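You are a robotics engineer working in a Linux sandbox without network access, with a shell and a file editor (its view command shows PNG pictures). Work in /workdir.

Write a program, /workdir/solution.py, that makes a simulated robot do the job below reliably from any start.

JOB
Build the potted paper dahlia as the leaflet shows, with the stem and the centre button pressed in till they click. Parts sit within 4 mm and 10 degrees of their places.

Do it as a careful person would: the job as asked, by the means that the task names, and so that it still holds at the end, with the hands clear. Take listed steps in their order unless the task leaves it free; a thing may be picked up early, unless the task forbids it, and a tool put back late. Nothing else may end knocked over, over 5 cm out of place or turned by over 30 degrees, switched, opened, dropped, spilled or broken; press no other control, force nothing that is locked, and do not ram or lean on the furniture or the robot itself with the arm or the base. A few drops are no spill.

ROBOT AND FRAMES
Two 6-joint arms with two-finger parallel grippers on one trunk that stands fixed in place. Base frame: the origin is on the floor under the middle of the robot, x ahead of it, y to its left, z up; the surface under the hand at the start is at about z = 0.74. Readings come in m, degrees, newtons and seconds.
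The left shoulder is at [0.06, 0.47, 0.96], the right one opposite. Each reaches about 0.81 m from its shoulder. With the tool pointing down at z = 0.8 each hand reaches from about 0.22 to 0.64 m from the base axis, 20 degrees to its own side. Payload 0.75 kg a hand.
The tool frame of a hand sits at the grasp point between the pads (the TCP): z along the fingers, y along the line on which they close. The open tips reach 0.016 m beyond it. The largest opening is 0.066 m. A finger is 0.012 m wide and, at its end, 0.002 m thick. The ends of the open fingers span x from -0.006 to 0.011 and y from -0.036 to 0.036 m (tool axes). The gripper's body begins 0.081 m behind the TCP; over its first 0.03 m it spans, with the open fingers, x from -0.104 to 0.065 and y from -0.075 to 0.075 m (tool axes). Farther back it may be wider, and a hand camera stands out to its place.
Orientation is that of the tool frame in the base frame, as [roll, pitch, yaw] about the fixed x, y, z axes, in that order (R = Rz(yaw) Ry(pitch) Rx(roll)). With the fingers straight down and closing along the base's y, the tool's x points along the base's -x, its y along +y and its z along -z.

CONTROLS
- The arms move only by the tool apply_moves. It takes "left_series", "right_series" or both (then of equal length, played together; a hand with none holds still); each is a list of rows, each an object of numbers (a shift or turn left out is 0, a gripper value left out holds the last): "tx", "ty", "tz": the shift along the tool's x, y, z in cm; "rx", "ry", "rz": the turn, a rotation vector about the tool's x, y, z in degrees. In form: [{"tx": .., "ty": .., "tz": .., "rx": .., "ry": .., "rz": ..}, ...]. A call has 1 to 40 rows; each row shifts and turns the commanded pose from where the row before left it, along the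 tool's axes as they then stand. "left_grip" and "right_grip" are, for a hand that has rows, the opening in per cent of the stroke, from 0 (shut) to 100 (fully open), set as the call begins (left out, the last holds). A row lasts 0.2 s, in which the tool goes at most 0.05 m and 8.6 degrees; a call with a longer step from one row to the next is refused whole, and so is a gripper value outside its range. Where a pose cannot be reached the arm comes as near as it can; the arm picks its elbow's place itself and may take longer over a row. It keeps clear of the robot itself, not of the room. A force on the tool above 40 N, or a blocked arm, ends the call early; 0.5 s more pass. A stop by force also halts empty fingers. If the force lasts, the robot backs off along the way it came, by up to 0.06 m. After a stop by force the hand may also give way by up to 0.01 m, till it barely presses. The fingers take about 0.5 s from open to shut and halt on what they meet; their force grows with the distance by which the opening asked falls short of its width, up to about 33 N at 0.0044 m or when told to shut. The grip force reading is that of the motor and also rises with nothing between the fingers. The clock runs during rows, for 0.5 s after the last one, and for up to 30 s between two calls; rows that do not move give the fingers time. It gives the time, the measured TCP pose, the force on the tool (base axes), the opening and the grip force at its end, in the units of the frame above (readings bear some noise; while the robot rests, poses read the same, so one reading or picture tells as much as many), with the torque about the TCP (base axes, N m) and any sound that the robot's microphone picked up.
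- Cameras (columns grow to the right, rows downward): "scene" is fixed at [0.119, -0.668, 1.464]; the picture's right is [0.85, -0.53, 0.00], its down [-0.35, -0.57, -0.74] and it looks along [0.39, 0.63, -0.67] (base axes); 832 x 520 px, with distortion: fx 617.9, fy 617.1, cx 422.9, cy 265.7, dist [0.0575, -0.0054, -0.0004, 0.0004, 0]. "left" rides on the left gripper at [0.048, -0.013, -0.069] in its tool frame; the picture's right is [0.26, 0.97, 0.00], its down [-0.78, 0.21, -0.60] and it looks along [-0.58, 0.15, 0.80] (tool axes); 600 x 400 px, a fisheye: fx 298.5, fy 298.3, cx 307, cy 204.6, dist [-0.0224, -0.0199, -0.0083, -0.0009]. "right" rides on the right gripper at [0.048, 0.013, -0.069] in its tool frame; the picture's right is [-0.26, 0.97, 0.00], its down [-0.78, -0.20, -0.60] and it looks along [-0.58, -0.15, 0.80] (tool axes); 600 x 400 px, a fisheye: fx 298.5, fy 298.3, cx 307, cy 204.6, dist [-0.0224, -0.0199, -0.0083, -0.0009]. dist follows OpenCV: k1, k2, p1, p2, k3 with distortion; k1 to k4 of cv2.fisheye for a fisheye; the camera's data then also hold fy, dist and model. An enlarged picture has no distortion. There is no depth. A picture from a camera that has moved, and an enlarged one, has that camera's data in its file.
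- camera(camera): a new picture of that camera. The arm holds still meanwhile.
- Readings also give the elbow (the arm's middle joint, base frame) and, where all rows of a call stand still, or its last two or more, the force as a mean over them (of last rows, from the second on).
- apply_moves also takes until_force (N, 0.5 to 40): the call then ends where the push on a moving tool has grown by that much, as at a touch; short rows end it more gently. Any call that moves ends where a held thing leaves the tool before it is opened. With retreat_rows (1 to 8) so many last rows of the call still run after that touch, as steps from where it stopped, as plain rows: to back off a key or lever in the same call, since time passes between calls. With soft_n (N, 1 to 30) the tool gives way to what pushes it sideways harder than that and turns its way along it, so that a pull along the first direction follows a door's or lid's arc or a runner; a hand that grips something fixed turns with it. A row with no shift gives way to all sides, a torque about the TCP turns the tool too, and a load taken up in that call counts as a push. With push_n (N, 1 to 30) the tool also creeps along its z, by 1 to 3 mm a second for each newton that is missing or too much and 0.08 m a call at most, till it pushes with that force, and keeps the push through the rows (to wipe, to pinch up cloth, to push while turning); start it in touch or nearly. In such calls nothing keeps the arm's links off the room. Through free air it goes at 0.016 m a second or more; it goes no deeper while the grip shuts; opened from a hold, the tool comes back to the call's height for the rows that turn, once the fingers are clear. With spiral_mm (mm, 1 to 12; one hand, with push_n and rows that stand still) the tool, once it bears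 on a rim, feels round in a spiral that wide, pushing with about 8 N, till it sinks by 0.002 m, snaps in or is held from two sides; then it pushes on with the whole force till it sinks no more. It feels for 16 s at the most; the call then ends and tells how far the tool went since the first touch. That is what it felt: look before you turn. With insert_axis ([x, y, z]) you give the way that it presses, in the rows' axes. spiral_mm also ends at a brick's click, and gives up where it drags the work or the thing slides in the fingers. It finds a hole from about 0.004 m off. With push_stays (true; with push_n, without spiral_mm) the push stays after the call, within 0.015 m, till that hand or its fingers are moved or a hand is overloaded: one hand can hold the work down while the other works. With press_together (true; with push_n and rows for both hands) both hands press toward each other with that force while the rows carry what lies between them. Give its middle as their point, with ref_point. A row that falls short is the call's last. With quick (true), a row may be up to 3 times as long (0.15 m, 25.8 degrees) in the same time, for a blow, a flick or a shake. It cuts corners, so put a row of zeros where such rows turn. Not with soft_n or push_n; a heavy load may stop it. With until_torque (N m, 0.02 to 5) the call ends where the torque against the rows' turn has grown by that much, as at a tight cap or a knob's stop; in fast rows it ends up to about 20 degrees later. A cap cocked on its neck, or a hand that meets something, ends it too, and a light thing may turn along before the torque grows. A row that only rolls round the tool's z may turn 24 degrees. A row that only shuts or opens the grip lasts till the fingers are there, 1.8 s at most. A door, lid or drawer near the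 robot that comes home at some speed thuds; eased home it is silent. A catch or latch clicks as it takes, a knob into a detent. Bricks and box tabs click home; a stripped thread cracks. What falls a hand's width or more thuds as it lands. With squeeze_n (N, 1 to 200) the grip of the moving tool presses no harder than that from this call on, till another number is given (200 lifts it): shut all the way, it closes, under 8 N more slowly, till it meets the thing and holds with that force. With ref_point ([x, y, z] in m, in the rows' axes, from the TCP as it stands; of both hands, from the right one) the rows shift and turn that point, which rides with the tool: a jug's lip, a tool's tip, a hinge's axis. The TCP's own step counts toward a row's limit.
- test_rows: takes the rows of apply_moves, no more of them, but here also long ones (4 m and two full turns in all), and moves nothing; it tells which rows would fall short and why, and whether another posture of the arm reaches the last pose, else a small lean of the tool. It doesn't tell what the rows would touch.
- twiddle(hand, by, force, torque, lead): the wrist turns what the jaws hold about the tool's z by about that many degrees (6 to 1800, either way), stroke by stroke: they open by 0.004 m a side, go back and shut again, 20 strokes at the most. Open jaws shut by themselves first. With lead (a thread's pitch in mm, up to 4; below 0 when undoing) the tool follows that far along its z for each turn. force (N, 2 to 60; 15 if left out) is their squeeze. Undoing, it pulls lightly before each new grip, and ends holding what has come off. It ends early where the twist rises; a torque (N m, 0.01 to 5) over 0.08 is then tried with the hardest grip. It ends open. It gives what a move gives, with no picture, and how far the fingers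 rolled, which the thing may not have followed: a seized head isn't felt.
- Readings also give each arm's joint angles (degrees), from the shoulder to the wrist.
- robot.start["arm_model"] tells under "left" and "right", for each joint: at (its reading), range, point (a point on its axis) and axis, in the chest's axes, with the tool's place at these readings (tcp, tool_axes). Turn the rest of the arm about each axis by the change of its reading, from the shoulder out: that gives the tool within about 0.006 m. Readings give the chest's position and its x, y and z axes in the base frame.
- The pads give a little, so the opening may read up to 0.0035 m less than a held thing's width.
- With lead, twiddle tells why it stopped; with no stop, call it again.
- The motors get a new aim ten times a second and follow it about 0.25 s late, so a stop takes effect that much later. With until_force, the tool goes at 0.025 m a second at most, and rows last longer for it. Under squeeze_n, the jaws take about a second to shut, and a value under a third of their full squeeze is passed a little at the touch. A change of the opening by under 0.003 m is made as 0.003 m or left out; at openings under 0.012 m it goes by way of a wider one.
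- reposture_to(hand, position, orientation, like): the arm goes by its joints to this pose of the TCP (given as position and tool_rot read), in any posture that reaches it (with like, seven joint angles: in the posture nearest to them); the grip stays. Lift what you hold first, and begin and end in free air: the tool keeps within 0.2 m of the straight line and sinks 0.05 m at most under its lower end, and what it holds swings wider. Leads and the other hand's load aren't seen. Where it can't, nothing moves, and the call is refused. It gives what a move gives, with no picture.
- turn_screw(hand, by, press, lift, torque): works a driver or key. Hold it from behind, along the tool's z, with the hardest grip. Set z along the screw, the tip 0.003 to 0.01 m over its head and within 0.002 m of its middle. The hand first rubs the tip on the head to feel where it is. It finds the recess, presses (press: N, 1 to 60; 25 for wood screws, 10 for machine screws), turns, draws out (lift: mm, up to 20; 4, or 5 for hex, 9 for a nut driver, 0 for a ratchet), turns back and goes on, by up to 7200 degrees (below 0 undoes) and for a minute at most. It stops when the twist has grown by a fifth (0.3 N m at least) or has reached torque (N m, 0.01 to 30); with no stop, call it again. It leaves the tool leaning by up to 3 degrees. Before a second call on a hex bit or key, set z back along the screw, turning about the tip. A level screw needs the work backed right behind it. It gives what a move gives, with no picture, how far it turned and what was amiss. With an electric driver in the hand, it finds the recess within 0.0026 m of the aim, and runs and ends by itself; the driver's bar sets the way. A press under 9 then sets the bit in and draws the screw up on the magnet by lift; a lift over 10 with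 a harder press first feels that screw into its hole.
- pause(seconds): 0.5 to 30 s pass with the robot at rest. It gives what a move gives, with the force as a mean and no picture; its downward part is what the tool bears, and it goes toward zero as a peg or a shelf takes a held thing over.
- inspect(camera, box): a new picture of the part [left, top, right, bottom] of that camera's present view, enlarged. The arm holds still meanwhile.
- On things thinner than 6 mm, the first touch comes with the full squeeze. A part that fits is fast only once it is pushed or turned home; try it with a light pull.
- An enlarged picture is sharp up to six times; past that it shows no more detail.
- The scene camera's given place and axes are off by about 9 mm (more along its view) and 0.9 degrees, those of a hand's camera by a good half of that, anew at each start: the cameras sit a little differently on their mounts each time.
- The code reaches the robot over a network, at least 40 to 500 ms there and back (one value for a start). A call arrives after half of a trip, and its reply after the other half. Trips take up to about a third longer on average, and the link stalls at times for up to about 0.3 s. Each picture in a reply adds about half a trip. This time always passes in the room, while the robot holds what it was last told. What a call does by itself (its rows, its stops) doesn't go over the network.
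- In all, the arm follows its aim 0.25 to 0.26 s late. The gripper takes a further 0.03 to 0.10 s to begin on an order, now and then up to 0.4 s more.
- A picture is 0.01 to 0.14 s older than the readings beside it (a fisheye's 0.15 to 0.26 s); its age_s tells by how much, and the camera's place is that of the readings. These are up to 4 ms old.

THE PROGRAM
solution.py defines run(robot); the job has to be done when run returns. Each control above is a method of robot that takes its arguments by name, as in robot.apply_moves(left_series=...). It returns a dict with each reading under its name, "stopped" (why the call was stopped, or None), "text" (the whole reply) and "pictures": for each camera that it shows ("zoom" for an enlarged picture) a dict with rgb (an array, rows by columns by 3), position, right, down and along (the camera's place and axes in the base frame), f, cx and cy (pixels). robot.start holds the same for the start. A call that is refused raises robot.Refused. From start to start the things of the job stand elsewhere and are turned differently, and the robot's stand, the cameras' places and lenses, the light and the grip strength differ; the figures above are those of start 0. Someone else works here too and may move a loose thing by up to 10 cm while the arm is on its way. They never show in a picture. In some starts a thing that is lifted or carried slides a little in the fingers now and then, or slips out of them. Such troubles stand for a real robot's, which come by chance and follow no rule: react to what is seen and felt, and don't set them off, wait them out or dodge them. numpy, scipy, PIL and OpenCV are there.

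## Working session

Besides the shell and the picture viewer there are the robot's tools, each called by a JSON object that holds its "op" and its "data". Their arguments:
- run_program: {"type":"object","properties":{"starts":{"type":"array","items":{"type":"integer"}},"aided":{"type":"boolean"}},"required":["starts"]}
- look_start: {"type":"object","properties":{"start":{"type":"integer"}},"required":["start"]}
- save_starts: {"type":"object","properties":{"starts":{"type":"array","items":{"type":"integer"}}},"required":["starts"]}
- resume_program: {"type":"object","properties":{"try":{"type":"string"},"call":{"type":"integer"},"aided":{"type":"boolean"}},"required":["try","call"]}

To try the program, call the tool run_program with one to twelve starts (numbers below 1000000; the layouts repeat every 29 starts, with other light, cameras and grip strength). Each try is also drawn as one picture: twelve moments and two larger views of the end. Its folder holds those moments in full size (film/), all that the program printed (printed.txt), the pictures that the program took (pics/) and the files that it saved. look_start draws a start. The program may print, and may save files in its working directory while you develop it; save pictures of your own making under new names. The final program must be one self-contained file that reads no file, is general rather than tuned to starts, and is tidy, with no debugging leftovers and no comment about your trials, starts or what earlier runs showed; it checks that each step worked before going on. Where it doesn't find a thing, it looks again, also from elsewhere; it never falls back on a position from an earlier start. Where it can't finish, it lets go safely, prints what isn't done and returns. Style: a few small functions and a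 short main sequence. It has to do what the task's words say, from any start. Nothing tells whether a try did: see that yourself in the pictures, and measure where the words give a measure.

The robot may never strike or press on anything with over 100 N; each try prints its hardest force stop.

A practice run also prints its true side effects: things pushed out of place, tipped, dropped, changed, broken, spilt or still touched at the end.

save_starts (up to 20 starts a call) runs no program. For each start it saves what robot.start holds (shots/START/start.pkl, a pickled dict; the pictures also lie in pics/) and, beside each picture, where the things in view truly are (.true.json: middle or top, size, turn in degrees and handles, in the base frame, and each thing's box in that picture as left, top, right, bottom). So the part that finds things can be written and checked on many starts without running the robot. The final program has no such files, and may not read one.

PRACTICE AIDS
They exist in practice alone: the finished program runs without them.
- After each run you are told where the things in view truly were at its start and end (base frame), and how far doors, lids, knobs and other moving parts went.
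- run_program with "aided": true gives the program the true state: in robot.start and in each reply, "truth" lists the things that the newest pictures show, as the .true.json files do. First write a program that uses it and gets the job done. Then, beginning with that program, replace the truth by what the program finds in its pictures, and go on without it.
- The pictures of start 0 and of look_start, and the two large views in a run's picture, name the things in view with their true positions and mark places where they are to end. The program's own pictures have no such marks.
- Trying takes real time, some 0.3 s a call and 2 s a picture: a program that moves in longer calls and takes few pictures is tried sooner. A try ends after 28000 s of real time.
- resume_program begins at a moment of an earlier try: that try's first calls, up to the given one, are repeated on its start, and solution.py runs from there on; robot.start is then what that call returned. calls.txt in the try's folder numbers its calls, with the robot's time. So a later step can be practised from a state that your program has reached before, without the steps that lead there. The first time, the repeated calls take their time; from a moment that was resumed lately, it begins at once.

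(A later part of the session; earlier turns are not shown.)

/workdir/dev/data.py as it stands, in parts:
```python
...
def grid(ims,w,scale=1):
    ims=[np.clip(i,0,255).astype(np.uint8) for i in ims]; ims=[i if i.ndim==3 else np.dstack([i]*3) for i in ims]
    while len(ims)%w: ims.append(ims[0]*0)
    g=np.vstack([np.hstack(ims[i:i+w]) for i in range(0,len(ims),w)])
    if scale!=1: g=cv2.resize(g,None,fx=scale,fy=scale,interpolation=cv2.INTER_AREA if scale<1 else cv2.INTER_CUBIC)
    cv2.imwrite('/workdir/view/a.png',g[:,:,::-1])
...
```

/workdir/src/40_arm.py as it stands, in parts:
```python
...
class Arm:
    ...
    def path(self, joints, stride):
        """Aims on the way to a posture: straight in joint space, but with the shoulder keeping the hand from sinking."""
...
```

```bash
cd /workdir; ls runs | tr '\n' ' '; echo; for d in runs/04[1-4]_*; do echo "== $d"; awk '/=== thread cream/{f=1} /=== thread button/{f=0} f' $d/out.txt 2>/dev/null | grep -E "thread|gripped|release|seated|regrip|turned|MISHAP" | cut -c1-150; done | head -230
```

```text
002_start0 003_start0 004_start0 005_start0 005_start2 005_start7 006_start0 007_start0 008_start0 009_start0 010_start0 010_start1 010_start2 010_start3 010_start4 010_start5 010_start6 010_start7 010_start8 010_start9 011_start0 011_start5 012_start0 013_start0 014_start0 015_start0 015_start5 016_start0 017_start0 018_start0 018_start5 019_start0 019_start5 020_start0 021_start0 021_start5 022_start0 023_start1 023_start6 024_start1 024_start12 024_start6 025_start1 025_start3 025_start5 025_start6 025_start7 026_start1 026_start3 026_start5 026_start7 027_start1 027_start3 027_start5 027_start6 028_start1 028_start3 028_start6 028_start8 029_start1 029_start3 029_start7 029_start9 030_start7 031_start7 032_start1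 032_start11 032_start13 032_start15 032_start7 033_start29 033_start31 033_start33 033_start35 033_start36 033_start37 033_start41 033_start42 034_start30 034_start32 034_start38 034_start39 034_start40 034_start43 034_start44 034_start45 034_start46 034_start47 034_start48 035_start0 036_start58 036_start59 036_start60 036_start61 036_start62 036_start63 036_start64 036_start65 036_start70 036_start73 036_start75 036_start77 037_start41 037_start43 037_start44 037_start46 037_start73 037_start77 038_start41 038_start46 038_start73 038_start77 039_start100 039_start101 039_start102 039_start103 039_start105 039_start106 039_start87 039_start89 039_start95 039_start96 039_start97 039_start98 040_start103 040_start95 041_start103 041_start95 042_start102 042_start106 042_start117 042_start119 042_start120 042_start121 042_start122 042_start123 042_start128 042_start133 042_start95 042_start97 043_start119 043_start120 043_start128 044_start116 044_start118 044_start124 044_start125 044_start126 044_start127 044_start129 044_start130 044_start131 044_start132 044_start134 044_start135 045_start145 045_start155 045_start164 045_start20 045_start21 045_start22 045_start23 045_start24 045_start25 045_start26 045_start27 045_start28 
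== runs/041_start103
== runs/041_start95
== runs/042_start102
1807 === thread cream ring left -94.33 30 -64.97 30 0.425 0.0625
1813 125_seated name peach ring turn 75 off -0.5152 T TRUE peach [493  76 945] yaw 120.0 tilt 0
1848 gripped 0.0173 [ 1.58 -0.83  1.11]
1894 release True -2.679 [ 0.16 -0.4   0.87]
1940 gripped 0.0211 [-0.97 -0.96 -1.43]
1980 === thread stamen ring left -98.85 30 -70.93 30 0.2621 0.0125
1992 135_seated name cream ring turn 97.5 off 0.4313 T TRUE cream [492  76 955] yaw -127.0 tilt 0
2026 gripped 0.0224 [ 1.48  0.16 -0.15]
2070 release True 0 [0.11 0.04 1.24]
== runs/042_start106
1610 === thread cream ring left -103.8 30 -85.62 30 0.3148 0.0125
1626 134_seated name peach ring turn 60 off -1.402 T TRUE peach [366   5 945] yaw -120.0 tilt 0
1658 gripped 0.0169 [ 0.73 -0.66  1.02]
1698 release True -0.7149 [ 0.44 -0.05 -0.02]
1704 === thread stamen ring left -117.6 30 -85.48 30 0.35 0.0125
1710 142_seated name cream ring turn 82.5 off -0.02201 T TRUE cream [366   5 955] yaw -97.0 tilt 0
1742 gripped 0.0227 [ 0.87 -0.93 -0.3 ]
1781 release True 0 [0.94 0.36 0.82]
== runs/042_start117
1872 === thread cream ring left -86.95 30 -85.94 30 0.2706 0.125
1890 113_seated name peach ring turn 59.5 off -1.388 T TRUE peach [457  21 945] yaw -167.0 tilt 0
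1932 gripped 0.0163 [ 1.59 -0.87  1.55]
1951 MISHAP the left arm was stopped
2056 === thread stamen ring left -108.8 30 -76.98 30 0.1625 0.0125
2101 136_seated name cream ring turn 82 off 22.11 T TRUE peach [457  21 945] yaw -167.0 tilt 0
2134 regrip left (np.float64(-19.007411832931545), 30) 0.0069 [-1.89  0.97 -1.1 ]
2140 regrip left (np.float64(-19.007411832931545), 30) 0.0066 [-1.27  0.33 -1.99]
2161 138_seated name cream ring turn 82 off 21.78 T TRUE peach [457  21 945] yaw -167.0 tilt 0
2194 regrip left (np.float64(-19.000322941211053), 30) 0.0066 [-0.38 -0.18 -1.56]
2200 regrip left (np.float64(-19.000322941211053), 30) 0.0067 [-0.66 -0.17 -4.25]
2221 140_seated name cream ring turn 82 off 22 T TRUE peach [457  21 946] yaw -167.0 tilt 0
2254 regrip left (np.float64(-18.99961708850948), 30) 0.0066 [-0.78 -0.07 -1.46]
2260 regrip left (np.float64(-18.99961708850948), 30) 0.0066 [-0.79  0.01 -4.46]
2281 142_seated name cream ring turn 82 off 21.97 T TRUE peach [457  22 945] yaw -167.0 tilt 0
2314 regrip left (np.float64(-18.98685258984664), 30) 0.0067 [-0.5   0.16 -1.57]
2320 regrip left (np.float64(-18.98685258984664), 30) 0.0066 [-0.08 -0.67 -1.96]
2341 144_seated name cream ring turn 82 off 21.72 T TRUE peach [457  21 945] yaw -167.0 tilt 0
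2341 MISHAP the cream ring is not turned as the leaflet shows
2448 === thread stamen ring left -108.8 30 -77 30 0.1625 0.0125
2470 164_seated name cream ring turn 82 off 22.1 T TRUE peach [457  21 945] yaw -167.0 tilt 0
2504 regrip left (np.float64(-18.993940068117993), 30) 0.0066 [-0.38 -0.04 -1.76]
2509 regrip left (np.float64(-18.993940068117993), 30) 0.0067 [-0.91 -0.05 -3.07]
2531 166_seated name cream ring turn 82 off -22.35 T TRUE peach [457  22 946] yaw -167.0 tilt 0
2563 regrip left (np.float64(-18.993235628554842), 30) 0.0066 [ 0.52 -0.47 -0.66]
2569 regrip left (np.float64(-18.993235628554842), 30) 0.0066 [ 0.4  -0.46 -2.67]
2591 168_seated name cream ring turn 82 off 21.86 T TRUE peach [457  21 945] yaw -167.0 tilt 0
2623 regrip left (np.float64(-18.980467971957452), 30) 0.0066 [-0.54 -0.84 -0.04]
2629 regrip left (np.float64(-18.980467971957452), 30) 0.0066 [-2.06  0.35 -3.59]
2651 170_seated name cream ring turn 82 off 21.95 T TRUE peach [457  21 945] yaw -167.0 tilt 0
2683 regrip left (np.float64(-18.987555615532948), 30) 0.0066 [-1.31  0.05 -1.47]
2689 regrip left (np.float64(-18.987555615532948), 30) 0.0066 [-0.86 -0.49 -3.35]
2710 172_seated name cream ring turn 82 off 21.79 T TRUE peach [457  22 945] yaw -167.0 tilt 0
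2710 MISHAP the cream ring is not turned as the leaflet shows
2817 === thread stamen ring left -108.8 30 -76.99 30 0.1625 0.0125
2840 192_seated name cream ring turn 82 off 21.55 T TRUE peach [457  22 945] yaw -167.0 tilt 0
2873 regrip left (np.float64(-18.979065739192258), 30) 0.0067 [-0.94 -0.37 -2.68]
2877 regrip left (np.float64(-18.979065739192258), 30) 0.0066 [-1.15  0.18 -3.09]
2899 194_seated name cream ring turn 82 off 21.97 T TRUE peach [457  22 945] yaw -167.0 tilt 0
2932 regrip left (np.float64(-18.98685258984664), 30) 0.0067 [-0.93  0.06 -1.58]
2938 regrip left (np.float64(-18.98685258984664), 30) 0.0066 [ 0.19 -0.89 -2.27]
2960 196_seated name cream ring turn 82 off 21.54 T TRUE peach [457  22 945] yaw -167.0 tilt 0
2992 regrip left (np.float64(-19.006704235239816), 30) 0.0066 [-1.53  0.27 -1.28]
2998 regrip left (np.float64(-19.006704235239816), 30) 0.0066 [-0.46 -0.49 -2.15]
3020 198_seated name cream ring turn 82 off 21.31 T TRUE peach [457  22 945] yaw -168.0 tilt 0
3052 regrip left (np.float64(-19.00599697013795), 30) 0.0066 [-0.8   0.28 -0.67]
3058 regrip left (np.float64(-19.00599697013795), 30) 0.0066 [-0.58 -0.16 -1.76]
3080 200_seated name cream ring turn 82 off 21.24 T TRUE peach [457  21 945] yaw -168.0 tilt 0
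3080 MISHAP the cream ring is not turned as the leaflet shows
3187 === thread stamen ring left -108.8 30 -76.98 30 0.1625 0.0125
3212 220_seated name cream ring turn 82 off 21.67 T TRUE peach [457  21 945] yaw -168.0 tilt 0
3244 regrip left (np.float64(-18.98614989465218), 30) 0.0066 [-0.24 -0.54 -0.65]
3250 regrip left (np.float64(-18.98614989465218), 30) 0.0066 [-0.51 -0.57 -2.47]
3271 222_seated name cream ring turn 82 off 21.18 T TRUE peach [457  22 945] yaw -168.0 tilt 0
3304 regrip left (np.float64(-18.96629742332061), 30) 0.0066 [-1.1   0.26 -1.37]
3310 regrip left (np.float64(-18.96629742332061), 30) 0.0066 [-1.21 -0.35 -2.77]
3331 224_seated name cream ring turn 82 off 21.03 T TRUE peach [457  21 945] yaw -168.0 tilt 0
3364 regrip left (np.float64(-18.980467971957452), 30) 0.0066 [-1.76  0.16 -2.19]
3369 regrip left (np.float64(-18.980467971957452), 30) 0.0066 [-1.37  0.02 -2.7 ]
3391 226_seated name cream ring turn 82 off 19.27 T TRUE peach [458  22 945] yaw -170.0 tilt 0
3424 regrip left (np.float64(-18.993940068117993), 30) 0.0066 [-0.7  -0.25 -0.87]
3429 regrip left (np.float64(-18.993940068117993), 30) 0.0066 [-0.96 -0.35 -3.69]
3451 228_seated name cream ring turn 82 off 19.64 T TRUE peach [457  21 945] yaw -170.0 tilt 0
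3451 MISHAP the cream ring is not turned as the leaflet shows
3558 === thread stamen ring left -108.8 30 -76.97 30 0.1625 0.0125
3584 248_seated name cream ring turn 82 off 19.48 T TRUE peach [457  21 945] yaw -170.0 tilt 0
3617 regrip left (np.float64(-18.979766690756286), 30) 0.0067 [-1.4   0.06 -1.07]
3622 regrip left (np.float64(-18.979766690756286), 30) 0.0066 [-0.75 -0.58 -2.55]
3644 250_seated name cream ring turn 82 off 18.78 T TRUE peach [457  21 945] yaw -170.0 tilt 0
3676 regrip left (np.float64(-18.993235628554842), 30) 0.0066 [-0.21 -0.67 -2.27]
3680 regrip left (np.float64(-18.993235628554842), 30) 0.0066 [-1.05 -0.21 -2.99]
3701 252_seated name cream ring turn 82 off 19.39 T TRUE peach [457  21 945] yaw -170.0 tilt 0
3734 regrip left (np.float64(-19.006704235239816), 30) 0.0066 [-0.55 -0.37 -2.55]
3738 regrip left (np.float64(-19.006704235239816), 30) 0.0066 [-1.1   0.06 -3.57]
3760 254_seated name cream ring turn 82 off 19.61 T TRUE peach [457  22 945] yaw -170.0 tilt 0
3793 regrip left (np.float64(-19.000322941211053), 30) 0.0066 [-0.18 -0.49 -0.86]
3797 regrip left (np.float64(-19.000322941211053), 30) 0.0066 [-1.23  0.38 -2.48]
3818 256_seated name cream ring turn 82 off 19.2 T TRUE peach [457  22 945] yaw -170.0 tilt 0
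3818 MISHAP the cream ring is not turned as the leaflet shows
3925 === thread stamen ring left -108.8 30 -76.99 30 0.1625 0.0125
3948 276_seated name cream ring turn 82 off 19.41 T TRUE peach [457  22 945] yaw -170.0 tilt 0
3982 regrip left (np.float64(-18.992531520105302), 30) 0.0069 [ 0.02 -0.15 -1.26]
3987 regrip left (np.float64(-18.992531520105302), 30) 0.0066 [-0.18 -0.38 -2.56]
4009 278_seated name cream ring turn 82 off 18.44 T TRUE peach [458  22 945] yaw -170.0 tilt 0
4041 regrip left (np.float64(-18.986149894652172), 30) 0.0066 [-1.05 -0.12 -0.89]
4047 regrip left (np.float64(-18.986149894652172), 30) 0.0066 [-0.87 -0.15 -1.56]
4069 280_seated name cream ring turn 82 off 19.23 T TRUE peach [458  22 945] yaw -170.0 tilt 0
4101 regrip left (np.float64(-18.973381907990444), 30) 0.0066 [-0.58 -0.27 -0.36]
4106 regrip left (np.float64(-18.973381907990444), 30) 0.0066 [ 0.01 -0.46 -1.73]
4128 282_seated name cream ring turn 82 off 18.86 T TRUE peach [457  22 945] yaw -170.0 tilt 0
4161 regrip left (np.float64(-18.980467971957452), 30) 0.0066 [-0.91 -0.37 -1.97]
4165 regrip left (np.float64(-18.980467971957452), 30) 0.0066 [-0.8  -0.64 -2.57]
4186 284_seated name cream ring turn 82 off 19.3 T TRUE peach [457  22 945] yaw -170.0 tilt 0
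4186 MISHAP the cream ring is not turned as the leaflet shows
== runs/042_start119
1578 === thread cream ring left -85.32 30 -84.88 30 0.7207 0.125
1592 115_seated name peach ring turn 28 off 1.662 T TRUE peach [434  71 945] yaw -60.0 tilt 0
1626 gripped 0.0174 [ 2.   -2.05  1.76]
1664 release True 0.002539 [ 0.33 -0.08  0.14]
1670 === thread stamen ring left -132.5 30 -75.85 30 0.4625 0.0125
1675 123_seated name cream ring turn 50.5 off 0.4481 T TRUE cream [434  71 955] yaw -173.0 tilt 0
1710 gripped 0.0224 [ 0.81 -0.86  0.29]
1747 release True 0 [-0.27  0.01  1.22]
== runs/042_start120
1505 === thread cream ring left -84.4 30 -64.02 30 0.2 0.821
1522 113_seated name peach ring turn 45 off -0.6582 T TRUE peach [447 -53 945] yaw -91.0 tilt 0
1558 gripped 0.0174 [ 1.9  -1.31  1.43]
1599 release True -1.151 [0.23 0.3  0.02]
1605 === thread stamen ring right 60.64 30 75.76 30 0.05 0.0125
1618 121_seated name cream ring turn 67.5 off 0.7818 T TRUE cream [447 -53 955] yaw -69.0 tilt 0
1652 gripped 0.0217 [ 0.25 -0.46 -0.96]
1695 release True 0 [ 0.3  -0.81  2.09]
== runs/042_start121
1937 === thread cream ring right 82.8 30 74.75 30 0.0875 0.3714
1953 117_seated name peach ring turn 59.5 off 0.468 T TRUE peach [342 105 945] yaw 150.0 tilt 0
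1996 gripped 0.0175 [0.75 1.53 1.88]
2067 release True 0.1736 [-0.15 -0.18  0.77]
2074 === thread stamen ring left -134.9 40 -81.1 40 2.478 0.6792
2088 125_seated name cream ring turn 82 off -2.36 T TRUE cream [342 106 955] yaw -10.0 tilt 0
2131 gripped 0.0221 [-0.16  0.23 -0.62]
2186 release True 0 [-0.35  0.14  0.36]
== runs/042_start122
1833 === thread cream ring right 111.3 30 81.24 30 0.3756 0.05
1841 111_seated name peach ring turn 44.5 off 1.146 T TRUE peach [445 -25 945] yaw -135.0 tilt 0
1884 gripped 0.0166 [0.4  1.67 1.44]
1935 release True -1.128 [-0.45 -0.52 -0.88]
1943 === thread stamen ring right 24.51 30 20.24 30 0.6249 0.0125
1958 119_seated name cream ring turn 67 off -6.705 T TRUE cream [445 -25 955] yaw 105.0 tilt 0
1991 regrip right (np.float64(78.31092119240233), 30) 0.0162 [0.28 0.29 1.06]
1993 120_seated name cream ring turn 67 off -11.91 T TRUE cream [444 -26 957] yaw 100.0 tilt 1
2005 turned 0.0163 [0.84 0.65 0.1 ]
2027 122_seated name cream ring turn 67 off 3.788 T TRUE cream [445 -25 955] yaw 116.0 tilt 0
2070 gripped 0.0216 [-0.66  0.03  0.02]
2117 release True 0 [-0.67 -0.34 -1.  ]
== runs/042_start123
2039 === thread cream ring left -82.36 30 -68.48 30 0.3331 0.025
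2046 136_seated name peach ring turn 54 off 1.066 T TRUE peach [393 154 945] yaw 144.0 tilt 0
2086 gripped 0.0163 [ 2.57 -1.04  0.94]
2135 release True -0.1833 [-0.34  0.19  0.38]
2142 === thread stamen ring left -125.2 35 -71.48 35 2.201 0.3458
2149 144_seated name cream ring turn 76.5 off -0.8272 T TRUE cream [393 154 955] yaw -149.0 tilt 0
2189 gripped 0.0223 [ 0.57  0.37 -0.11]
2238 release True 0 [0.25 0.04 0.29]
== runs/042_start128
1684 === thread cream ring left -99.39 30 -77.6 30 0.35 0.0625
1702 114_seated name peach ring turn 60 off -1.556 T TRUE peach [423 -32 945] yaw 149.0 tilt 0
1742 gripped 0.0163 [ 1.33 -0.61  2.35]
1792 release True 1.414 [ 0.3  -0.65  0.23]
1800 === thread stamen ring right 104.7 30 79.58 30 1.104 0.0125
1814 122_seated name cream ring turn 82.5 off 3.121 T TRUE cream [422 -32 955] yaw 40.0 tilt 0
1852 gripped 0.0226 [ 1.69  0.27 -0.25]
1895 release True 0 [0.55 0.5  2.06]
== runs/042_start133
1602 === thread cream ring left -94.59 30 -76.02 30 0.275 0.3129
1620 130_seated name peach ring turn 30.5 off -0.8924 T TRUE peach [467 -14 945] yaw 120.0 tilt 0
1655 gripped 0.0173 [ 1.05 -1.29  1.53]
1700 release True 0.5827 [-0.12  0.34  0.02]
1706 === thread stamen ring left -114.7 30 -67.03 30 0.2106 0.1676
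1712 138_seated name cream ring turn 53 off 1.045 T TRUE cream [468 -14 955] yaw 99.0 tilt 0
1747 gripped 0.0211 [-0.43 -0.3  -0.07]
1793 release True 0 [-0.11  0.53 -0.62]
== runs/042_start95
1653 === thread cream ring left -92.97 30 -78.96 30 0.4182 0.0125
1671 120_seated name peach ring turn 59.5 off -5.753 T TRUE peach [380  92 945] yaw -81.0 tilt 0
1700 regrip left (np.float64(-20.97058128651748), 30) 0.0162 [ 0.34 -0.32  0.92]
1701 121_seated name peach ring turn 59.5 off -11.32 T TRUE peach [381  92 950] yaw -86.0 tilt 0
1710 turned 0.0162 [-0.18  0.16  0.05]
1730 123_seated name peach ring turn 59.5 off 0.286 T TRUE peach [380  93 945] yaw -75.0 tilt 0
1765 gripped 0.0163 [ 0.33 -0.43  1.31]
1808 release True -2.246 [-0.12 -0.05 -0.06]
1815 === thread stamen ring left -69.29 30 -78.99 30 0.0125 0.0125
1820 131_seated name cream ring turn 82 off -1.326 T TRUE cream [380  92 955] yaw -143.0 tilt 0
1856 gripped 0.0221 [-0.83  0.21 -1.6 ]
1898 release True 0 [-0.13  0.27  0.65]
== runs/042_start97
1507 === thread cream ring left -66.02 30 -69.68 30 0.1625 0.025
1521 122_seated name peach ring turn 134.5 off 3.042 T TRUE peach [495  61 945] yaw 93.0 tilt 0
1555 gripped 0.0171 [1.16 0.4  1.76]
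1593 release True -0.03379 [-0.57  0.26 -0.44]
1598 === thread stamen ring right 81.4 40 58.91 40 0.8968 1.196
1611 130_seated name cream ring turn 157 off 1.005 T TRUE cream [495  60 955] yaw -67.0 tilt 0
1644 gripped 0.0224 [0.68 0.47 0.06]
1683 release True 0 [0.21 0.01 0.01]
== runs/043_start119
== runs/043_start120
== runs/043_start128
== runs/044_start116
1871 === thread cream ring left -101.1 30 -68.81 30 0.3125 0.25
1887 113_seated name peach ring turn 89.5 off -0.7129 T TRUE peach [351 -52 945] yaw -1.0 tilt 0
1936 gripped 0.0174 [ 1.77 -1.44  2.14]
1988 release True -1.151 [-0.1   0.32  0.35]
2038 gripped 0.0223 [ 0.02  0.17 -0.45]
2086 === thread stamen ring left -139.1 30 -89.85 30 0.575 0.0125
2094 123_seated name cream ring turn 112 off 1.488 T TRUE cream [351 -52 955] yaw 24.0 tilt 0
2137 gripped 0.0212 [ 1.74 -1.55  0.59]
2183 release True 0 [-0.22 -0.27  0.5 ]
== runs/044_start118
2111 === thread cream ring left -94.34 30 -75.96 30 0.4342 0.0875
2118 144_seated name peach ring turn 149.5 off -0.5953 T TRUE peach [510  79 945] yaw 59.0 tilt 0
2161 gripped 0.0162 [ 0.88 -0.63  1.38]
2206 release True -0.6266 [-0.41 -0.24  0.29]
2213 === thread stamen ring left -7.414 35 -11.96 35 0.8008 0.3458
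2227 152_seated name cream ring turn 172 off -1.957 T TRUE cream [510  79 955] yaw 170.0 tilt 0
2264 gripped 0.0224 [-0.26 -0.69  0.09]
2307 release True 0 [0.7  0.1  1.55]
== runs/044_start124
1574 === thread cream ring left -92.9 30 -78.96 30 0.3735 0.0125
1591 135_seated name peach ring turn 59.5 off -0.9071 T TRUE peach [380  92 945] yaw -76.0 tilt 0
```

```bash
cd /workdir; cat > dev/t61.py <<'E'
import re,glob,sys
import numpy as np
for name in ('peach','cream'):
  print(name)
  for d in sorted(glob.glob('runs/03[469]_*')+glob.glob('runs/04[24]_*')):
    try: L=open(d+'/out.txt').read().split('\n')
    except: continue
    on=False
    for i,l in enumerate(L):
        if '=== thread '+name in l: on=True; gap=None; hold=None; pet=None; hdr=l
        if not on: continue
        if ' gripped ' in l: gap=l.split('gripped')[1].split()[0]
        if '_hold ' in l: hold=re.search(r' at (\[[^\]]*\])',l); hold=hold and hold.group(1); ht=re.search(r'TRUE.*',l)
        if '_petals' in l: pet=re.search(r'off (\S+)',l).group(1)
        if ' release ' in l:
            rel=l.split('release')[1]
            nxt=next((m for m in L[i:] if '_seated name '+name in m),'')
            o=re.search(r'off (\S+)',nxt); t=re.search(r'TRUE.*',nxt)
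            print(d[5:],hdr.split()[5][0],hdr.split()[-3],gap,hold,rel[5:],'->',o and o.group(1), '' if t and name in t.group(0) else (t and t.group(0)))
            on=False
E
python dev/t61.py | sed -n '/^cream/,$p' | cut -c1-140
```

```text
cream
034_start30 l 30 0.0163 [ 1.4  0.3 -0.5]  -1.11 [-0.38 -0.32 -0.61] -> -0.7348 
034_start32 l 30 0.0173 [ 3.18  0.45 -2.05]  1.727 [-0.38 -0.78  0.33] -> 7.211 
034_start38 l 30 0.0164 [ 2.31  0.22 -3.51]  -1.469 [ 0.57  0.02 -0.11] -> -6.14 
034_start39 l 30 0.0166 [ 3.04  0.38 -2.73]  -0.3696 [-0.01 -0.53  1.53] -> 2.352 
034_start40 l 30 0.0162 [ 1.75  0.49 -2.38]  0.3392 [ 0.32 -0.7   1.22] -> 7.82 
034_start43 l 35 0.0163 [ 2.71  0.34 -4.36]  0.4025 [0.45 0.94 0.27] -> -2.523 
034_start44 l 30 0.0165 [ 1.85  0.62 -4.21]  -0.2267 [-1.04 -0.61  0.57] -> 6.899 
034_start45 l 30 0.0163 [ 2.29  0.52 -2.48]  1.1 [0.5  0.86 1.08] -> 1.988 
034_start46 l 30 0.0172 [ 4.88  0.3  -1.87]  1.644 [-0.96 -0.55 -0.79] -> 2.784 
034_start47 l 30 0.0172 [ 1.18  0.55 -3.39]  1.199 [0.5  0.63 1.23] -> 1.465 
036_start58 l 30 0.0173 [ 2.6   0.36 -2.96]  -1.017 [0.69 0.1  1.48] -> -5.795 
036_start59 l 30 0.0164 [ 2.6   0.29 -3.81]  -0.1126 [0.24 0.79 0.49] -> -5.091 
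036_start60 l 30 0.0163 [ 3.38  0.43 -2.39]  0.1791 [ 1.08  0.56 -0.6 ] -> -0.5996 
036_start61 l 30 0.0168 [ 2.14  0.74 -2.34]  -1.202 [-0.66 -0.26 -0.26] -> 1.187 
036_start62 l 30 0.0178 [ 3.11  0.34 -2.17]  0.6674 [0.08 0.73 0.36] -> 5.174 
036_start63 r 30 0.0164 [ 3.61 -0.04 -2.14]  -0.5396 [-0.79  0.4   1.81] -> -1.079 
036_start64 r 30 0.0165 [ 1.09 -0.35 -1.59]  0.02211 [ 0.8  -0.1   0.24] -> -2.838 
036_start65 l 30 0.0163 [ 2.86  0.36 -2.96]  -1.438 [-0.07 -0.3  -0.23] -> 2.823 
036_start70 l 30 0.0164 [ 2.62  0.24 -3.98]  1.595 [ 0.26  0.6  -0.45] -> -1.684 
036_start75 l 30 0.0161 [ 5.    0.16 -1.65]  0.9643 [-0.44 -0.05 -1.85] -> 0.5835 
039_start100 l 30 0.0162 [ 3.49  0.16 -3.02]  -1.954 [0.2  0.   1.02] -> -1.68 
039_start101 l 35 0.0164 [ 4.47  0.42 -1.58]  -0.7951 [-0.03 -0.16  2.14] -> 0.8314 
039_start102 l 30 0.0162 [ 3.09  0.22 -4.11]  -1.585 [0.46 0.13 0.43] -> -9.443 
039_start103 l 30 0.0169 [ 3.25  0.46 -1.76]  0.1032 [-0.51  0.25 -0.59] -> 3.534 
039_start105 l 30 0.0176 [ 2.71  0.26 -3.49]  -0.5159 [0.46 0.24 0.78] -> 2.655 
039_start87 l 30 0.0172 [ 2.74  0.23 -3.37]  -0.143 [0.08 0.28 0.06] -> -4.74 
039_start89 l 30 0.0164 [ 2.67  0.37 -4.15]  -0.01391 [-0.01  0.31  0.04] -> -5.142 
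039_start95 l 30 0.0163 [ 3.69  0.26 -3.72]  -1.33 [ 0.04  0.72 -1.06] -> -0.6416 
039_start96 l 30 0.0163 [ 4.69  0.15 -2.07]  0.201 [-0.96  0.36  0.29] -> -5.45 
039_start97 l 30 0.0175 [5.68 0.66 1.9 ]  1.073 [ 2.96 -2.74 14.07] -> -20.52 TRUE peach [494  58 945] yaw 99.0 tilt 0
039_start97 l 30 0.0163 [ 3.17  0.35 -1.44]  -0.3723 [-0.58 -0.09  0.19] -> None None
039_start98 l 30 0.0163 [ 3.17  0.24 -3.99]  -0.2324 [0.53 0.09 0.07] -> -0.902 
042_start102 l 30 0.0173 [ 3.47  0.24 -3.35]  -2.679 [ 0.16 -0.4   0.87] -> 0.4313 
042_start106 l 30 0.0169 [ 3.93  0.29 -1.73]  -0.7149 [ 0.44 -0.05 -0.02] -> -0.02201 
042_start119 l 30 0.0174 [ 2.81  0.34 -1.82]  0.002539 [ 0.33 -0.08  0.14] -> 0.4481 
042_start120 l 30 0.0174 [ 3.24  0.16 -3.21]  -1.151 [0.23 0.3  0.02] -> 0.7818 
042_start121 r 30 0.0175 [ 3.25 -0.15  0.23]  0.1736 [-0.15 -0.18  0.77] -> -2.36 
042_start122 r 30 0.0166 [ 1.89 -0.17 -0.2 ]  -1.128 [-0.45 -0.52 -0.88] -> -6.705 
042_start123 l 30 0.0163 [ 3.78  0.19 -3.18]  -0.1833 [-0.34  0.19  0.38] -> -0.8272 
042_start128 l 30 0.0163 [ 2.97  0.31 -2.2 ]  1.414 [ 0.3  -0.65  0.23] -> 3.121 
042_start133 l 30 0.0173 [ 3.2   0.38 -2.76]  0.5827 [-0.12  0.34  0.02] -> 1.045 
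042_start95 l 30 0.0163 [ 3.51  0.16 -3.66]  -2.246 [-0.12 -0.05 -0.06] -> -1.326 
042_start97 l 30 0.0171 [ 3.01  0.52 -0.13]  -0.03379 [-0.57  0.26 -0.44] -> 1.005 
044_start116 l 30 0.0174 [ 3.36  0.32 -2.38]  -1.151 [-0.1   0.32  0.35] -> 1.488 
044_start118 l 30 0.0162 [ 2.    0.5  -2.42]  -0.6266 [-0.41 -0.24  0.29] -> -1.957 
044_start124 l 30 0.0164 [1.8  0.34 0.68]  -0.4584 [ 0.17 -0.29 -0.23] -> 0.2859 
044_start125 l 30 0.0164 [ 3.12  0.24 -3.1 ]  -2.196 [-0.56  0.24 -1.61] -> 0.3582 
044_start127 l 30 0.0227 [ 6.33  0.27 -4.64]  0 [0.45 0.4  0.83] -> None None
044_start129 l 30 0.0164 [ 2.65  0.41 -2.31]  -1.634 [-0.41 -0.08  0.13] -> 0.8276 
044_start130 l 35 0.0165 [ 3.78  0.19 -3.35]  -2.146 [ 0.29  0.75 -0.61] -> 0.2679 
044_start131 l 30 0.0165 [ 4.48  0.44 -2.61]  -2.717 [-0.11  0.02  0.96] -> -0.0003092 
044_start132 l 30 0.0169 [ 2.73  0.46 -1.62]  -0.3599 [0.5  0.32 0.34] -> -2.508 
044_start134 l 30 0.0173 [ 3.33  0.27 -2.67]  -0.2424 [ 0.57  0.09 -1.03] -> 0.5035 
044_start135 l 30 0.0171 [ 4.    0.31 -2.77]  0.3014 [0.17 0.57 0.23] -> -0.3639 
```

```bash
cd /workdir; for d in runs/036_start58 runs/039_start97; do echo "== $d"; awk '/=== thread cream/{f=1} /=== thread button/{f=0} f' $d/out.txt | grep -E "thread|gripped|release|seated|regrip|turned|MISHAP|parts|REPLY" | cut -c1-150 | head -24; done; echo; for d in runs/03[469]_* runs/04[24]_*; do grep -h -A3 "regrip" $d/out.txt | grep -E "regrip|seated|turned" | grep -B1 -A2 -E "seated name (cream|peach)" | head -0; done
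```

```text
== runs/036_start58
1614 === thread cream ring left -101.3 30 -68.87 30 0.3125 0.25
1627 123_seated name peach ring turn 89.5 off -2.915 T TRUE peach [351 -52 945] yaw -2.0 tilt 0
1661 gripped 0.0173 [ 1.34 -1.04  1.12]
1700 release True -1.017 [0.69 0.1  1.48]
1740 gripped 0.0224 [-1.27  0.69 -0.79]
1776 === thread stamen ring left -139 30 -89.95 30 0.575 0.0125
1783 133_seated name cream ring turn 112 off -5.795 T TRUE cream [352 -52 955] yaw 17.0 tilt 0
1811 regrip (np.float64(-31.927836266388766), 30) 0.0065 [-0.78 -0.77  0.25]
1830 135_seated name cream ring turn 112 off -15.8 T TRUE cream [352 -53 955] yaw 12.0 tilt 0
1860 REPLY stopped in row 2 (left hand): the held thing left the tool; the commanded pose is now the measured one None
1860 MISHAP the left arm was stopped
1950 parts lost [] built 13 []
1950 === thread stamen ring left -139.2 30 -89.84 30 0.575 0.0125
1971 155_seated name cream ring turn 112 off -20.08 T TRUE cream [351 -52 955] yaw 7.0 tilt 0
1999 regrip (np.float64(-31.913013428393462), 30) 0.0095 [-0.42 -0.68  0.98]
2017 157_seated name cream ring turn 112 off -11.48 T TRUE cream [352 -52 955] yaw 13.0 tilt 0
2045 regrip (np.float64(-31.900982828656225), 30) 0.0065 [-0.84 -0.84 -0.24]
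2063 159_seated name cream ring turn 112 off -12.43 T TRUE cream [351 -52 955] yaw 15.0 tilt 0
2092 regrip (np.float64(-31.90931567444857), 30) 0.0068 [-1.08 -0.51 -0.06]
2141 gripped 0.0211 [ 1.91 -1.14  0.07]
2182 release True 0 [ 0.67 -0.38  2.08]
== runs/039_start97
1433 === thread cream ring left -66 30 -60.63 30 0.1625 0.1375
1447 116_seated name peach ring turn 142.5 off 0.7468 T TRUE peach [494  61 945] yaw 99.0 tilt 0
1480 gripped 0.0175 [ 1.66 -0.7   2.57]
1552 release True 1.073 [ 2.96 -2.74 14.07]
1558 === thread stamen ring right 84.55 40 59.08 40 0.9042 1.222
1570 126_seated name cream ring turn 165 off -20.52 T TRUE peach [494  58 945] yaw 99.0 tilt 0
1598 regrip (np.float64(42.84213393504476), 40) 0.0068 [0.11 0.38 3.27]
1605 regrip (np.float64(42.84213393504476), 40) 0.0068 [-0.44  0.05 -0.93]
1624 128_seated name cream ring turn 165 off -20.87 T TRUE peach [494  58 945] yaw 99.0 tilt 0
1652 regrip (np.float64(42.85811938425209), 40) 0.0065 [-1.34 -1.02 -0.47]
1657 regrip (np.float64(42.85811938425209), 40) 0.0065 [-0.    0.24  1.08]
1676 130_seated name cream ring turn 165 off -19.32 T TRUE peach [494  58 945] yaw 99.0 tilt 0
1704 regrip (np.float64(42.84746363554147), 40) 0.0068 [-0.6  -0.43 -0.96]
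1708 regrip (np.float64(42.84746363554147), 40) 0.0065 [-0.43  0.29 -0.83]
1727 132_seated name cream ring turn 165 off -19.15 T TRUE peach [493  58 945] yaw 99.0 tilt 0
1755 regrip (np.float64(42.865884398107184), 40) 0.0068 [0.15 0.24 4.88]
1763 regrip (np.float64(42.865884398107184), 40) 0.0068 [-0.57 -0.16 -1.24]
1782 134_seated name cream ring turn 165 off -21 T TRUE peach [494  58 945] yaw 99.0 tilt 0
1810 regrip (np.float64(42.84213393504476), 40) 0.0068 [-0.86  0.37  0.56]
1816 regrip (np.float64(42.84213393504476), 40) 0.0065 [-1.3  -0.31 -1.26]
1864 gripped 0.0224 [-0.26 -0.17 -0.03]
1873 REPLY stopped in row 4 (right hand): the held thing left the tool; the commanded pose is now the measured one thud
1874 MISHAP the right arm was stopped
1956 parts lost ['stamen ring'] built 12 []
```

```bash
cd /workdir; ls runs/045_start155; ls runs/045_start155/pics | wc -l; cat runs/045_start155/printed.txt | cut -c1-300 | head -30; grep -n -E "inspect|grip" runs/045_start155/calls.txt | awk -F: '$1>1' | cut -c1-140 | sed -n '175,260p'; sed -n 1,60p dev/data.py
```

```text
calls.txt
film
film.png
pics
printed.txt
solution.py
396
Starting over, because the stem's top is not in its place.
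Starting over, because the stem's top is not in its place.
The dahlia is built.
import sys,json,pickle,glob
sys.path.insert(0,'/workdir')
import cv2,numpy as np
def load(path):
    c=pickle.load(open(path+'.pkl','rb')); c['rgb']=cv2.imread(path+'.png')[:,:,::-1].copy(); return c
def truth(s):
    d={}
    for cam in ('scene','left','right'):
        for t in json.load(open(f'/workdir/shots/{s}/pics/000_{cam}.true.json'))['things']: d[(t['name'],tuple(t['centre']))]=t
    return list(d.values())
def grid(ims,w,scale=1):
    ims=[np.clip(i,0,255).astype(np.uint8) for i in ims]; ims=[i if i.ndim==3 else np.dstack([i]*3) for i in ims]
    while len(ims)%w: ims.append(ims[0]*0)
    g=np.vstack([np.hstack(ims[i:i+w]) for i in range(0,len(ims),w)])
    if scale!=1: g=cv2.resize(g,None,fx=scale,fy=scale,interpolation=cv2.INTER_AREA if scale<1 else cv2.INTER_CUBIC)
    cv2.imwrite('/workdir/view/a.png',g[:,:,::-1])
NAME={'weighted clay pot':'pot','felt soil disc':'felt disc','stem sleeve':'sleeve','large leaf pair':'large leaves','small leaf pair':'small leaves','star calyx':'calyx','crimson petal ring':'crimson ring','dark pink petal ring':'dark pink ring','rose pink petal ring':'rose pink ring','coral petal ring':'coral ring','peach petal ring':'peach ring','cream petal ring':'cream ring','stamen ring':'stamen ring','flower stem':'stem'}
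def survey(run,s,N=9):
    import sol
    class R: start=pickle.load(open(f'/workdir/shots/{s}/start.pkl','rb'))
    arms=[sol.Arm(R,h) for h in sol.SIDE]; shots=[]
    for a in arms:
        for n in range(N):
            c=load(f'/workdir/runs/{run}_start{s}/{a.hand}_{n}'); shots.append((a,c))
    return arms,shots
def plot(series,w=640,h=150,label=''):
    im=np.full((h,w,3),255,np.uint8); lo=min(np.min(s) for s in series); hi=max(np.max(s) for s in series)+1e-9
    Y=lambda v:(h-8-(np.asarray(v)-lo)/(hi-lo)*(h-16)).astype(int)
    if lo<0<hi: cv2.line(im,(0,int(Y(0))),(w,int(Y(0))),(200,200,200))
    for s,c in zip(series,[(0,0,200),(220,0,0),(0,150,0),(200,150,0)]):
        p=np.c_[np.linspace(4,w-4,len(s)).astype(int),Y(s)].astype(np.int32); cv2.polylines(im,[p],False,c,1,cv2.LINE_AA)
        for q in p: cv2.circle(im,tuple(map(int,q)),1,c,-1)
    cv2.putText(im,'%s %.2f..%.2f'%(label,lo,hi),(4,12),0,0.4,(0,0,0)); im[-1]=0; im[:,-1]=0; return im
def loadv(path):
    import sol
    path=path[:-4] if path.endswith(('.png','.pkl')) else path
    d,e=pickle.load(open(path+'.pkl','rb')); v=sol.View.__new__(sol.View); v.__dict__.update(d); v.rgb=cv2.imread(path+'.png')[:,:,::-1].copy(); return v,e
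```

```bash
cd /workdir; head -5 runs/045_start155/calls.txt; wc -l runs/045_start155/calls.txt; ls runs/045_start155/pics | grep png | tail -95 | tr '\n' ' '
```

```text
1 2.1 s reposture_to
2 4.2 s reposture_to
3 5.2 s reposture_to
4 6.2 s reposture_to
5 7.3 s apply_moves
1883 runs/045_start155/calls.txt
1624_left.png 1630_right.png 1633_right.png 1636_right.png 1639_right.png 1642_right.png 1645_right.png 1648_right.png 1651_right.png 1654_right.png 1660_zoom.png 1662_zoom.png 1668_zoom.png 1684_zoom.png 1708_zoom.png 170_left.png 1710_zoom.png 1716_zoom.png 1731_zoom.png 1746_zoom.png 1749_zoom.png 1755_zoom.png 1771_zoom.png 1794_zoom.png 1796_zoom.png 1813_zoom.png 1826_zoom.png 1843_zoom.png 1863_zoom.png 1880_zoom.png 1898_zoom.png 1911_zoom.png 1928_zoom.png 1939_zoom.png 198_zoom.png 202_zoom.png 267_zoom.png 285_zoom.png 299_zoom.png 316_zoom.png 328_zoom.png 350_zoom.png 368_zoom.png 382_zoom.png 398_zoom.png 414_zoom.png 437_zoom.png 455_zoom.png 469_zoom.png 470_zoom.png 485_zoom.png 486_zoom.png 500_zoom.png 522_zoom.png 524_zoom.png 541_zoom.png 555_zoom.png 571_zoom.png 591_zoom.png 615_zoom.png 617_zoom.png 634_zoom.png 648_zoom.png 649_zoom.png 665_zoom.png 666_zoom.png 685_zoom.png 686_zoom.png 701_zoom.png 725_zoom.png 727_zoom.png 728_zoom.png 745_zoom.png 758_zoom.png 775_zoom.png 790_zoom.png 812_zoom.png 814_zoom.png 831_zoom.png 844_zoom.png 845_zoom.png 862_zoom.png 863_zoom.png 878_zoom.png 900_zoom.png 902_zoom.png 903_zoom.png 920_zoom.png 933_zoom.png 934_zoom.png 951_zoom.png 952_zoom.png 965_zoom.png 987_zoom.png 989_zoom.png 
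```

```bash
cd /workdir; python - <<'E'
import glob,os,cv2,sys
sys.path.insert(0,'dev')
from data import grid
fs=sorted(glob.glob('runs/045_start155/pics/*_zoom.png'),key=lambda f:int(os.path.basename(f).split('_')[0]))
fs=[f for f in fs if 1290<int(os.path.basename(f).split('_')[0])<1560]
print([os.path.basename(f) for f in fs])
ims=[]
for f in fs[:24]:
    im=cv2.resize(cv2.imread(f)[:,:,::-1],(300,300),interpolation=cv2.INTER_AREA).copy()
    cv2.putText(im,os.path.basename(f)[:4],(4,16),0,0.55,(0,0,255),2); ims.append(im)
grid(ims,6)
E
```

```text
['1294_zoom.png', '1295_zoom.png', '1309_zoom.png', '1327_zoom.png', '1329_zoom.png', '1347_zoom.png', '1363_zoom.png', '1364_zoom.png', '1379_zoom.png', '1380_zoom.png', '1397_zoom.png', '1415_zoom.png', '1417_zoom.png', '1425_zoom.png', '1440_zoom.png', '1461_zoom.png', '1463_zoom.png', '1469_zoom.png', '1485_zoom.png', '1506_zoom.png', '1508_zoom.png', '1514_zoom.png']
```

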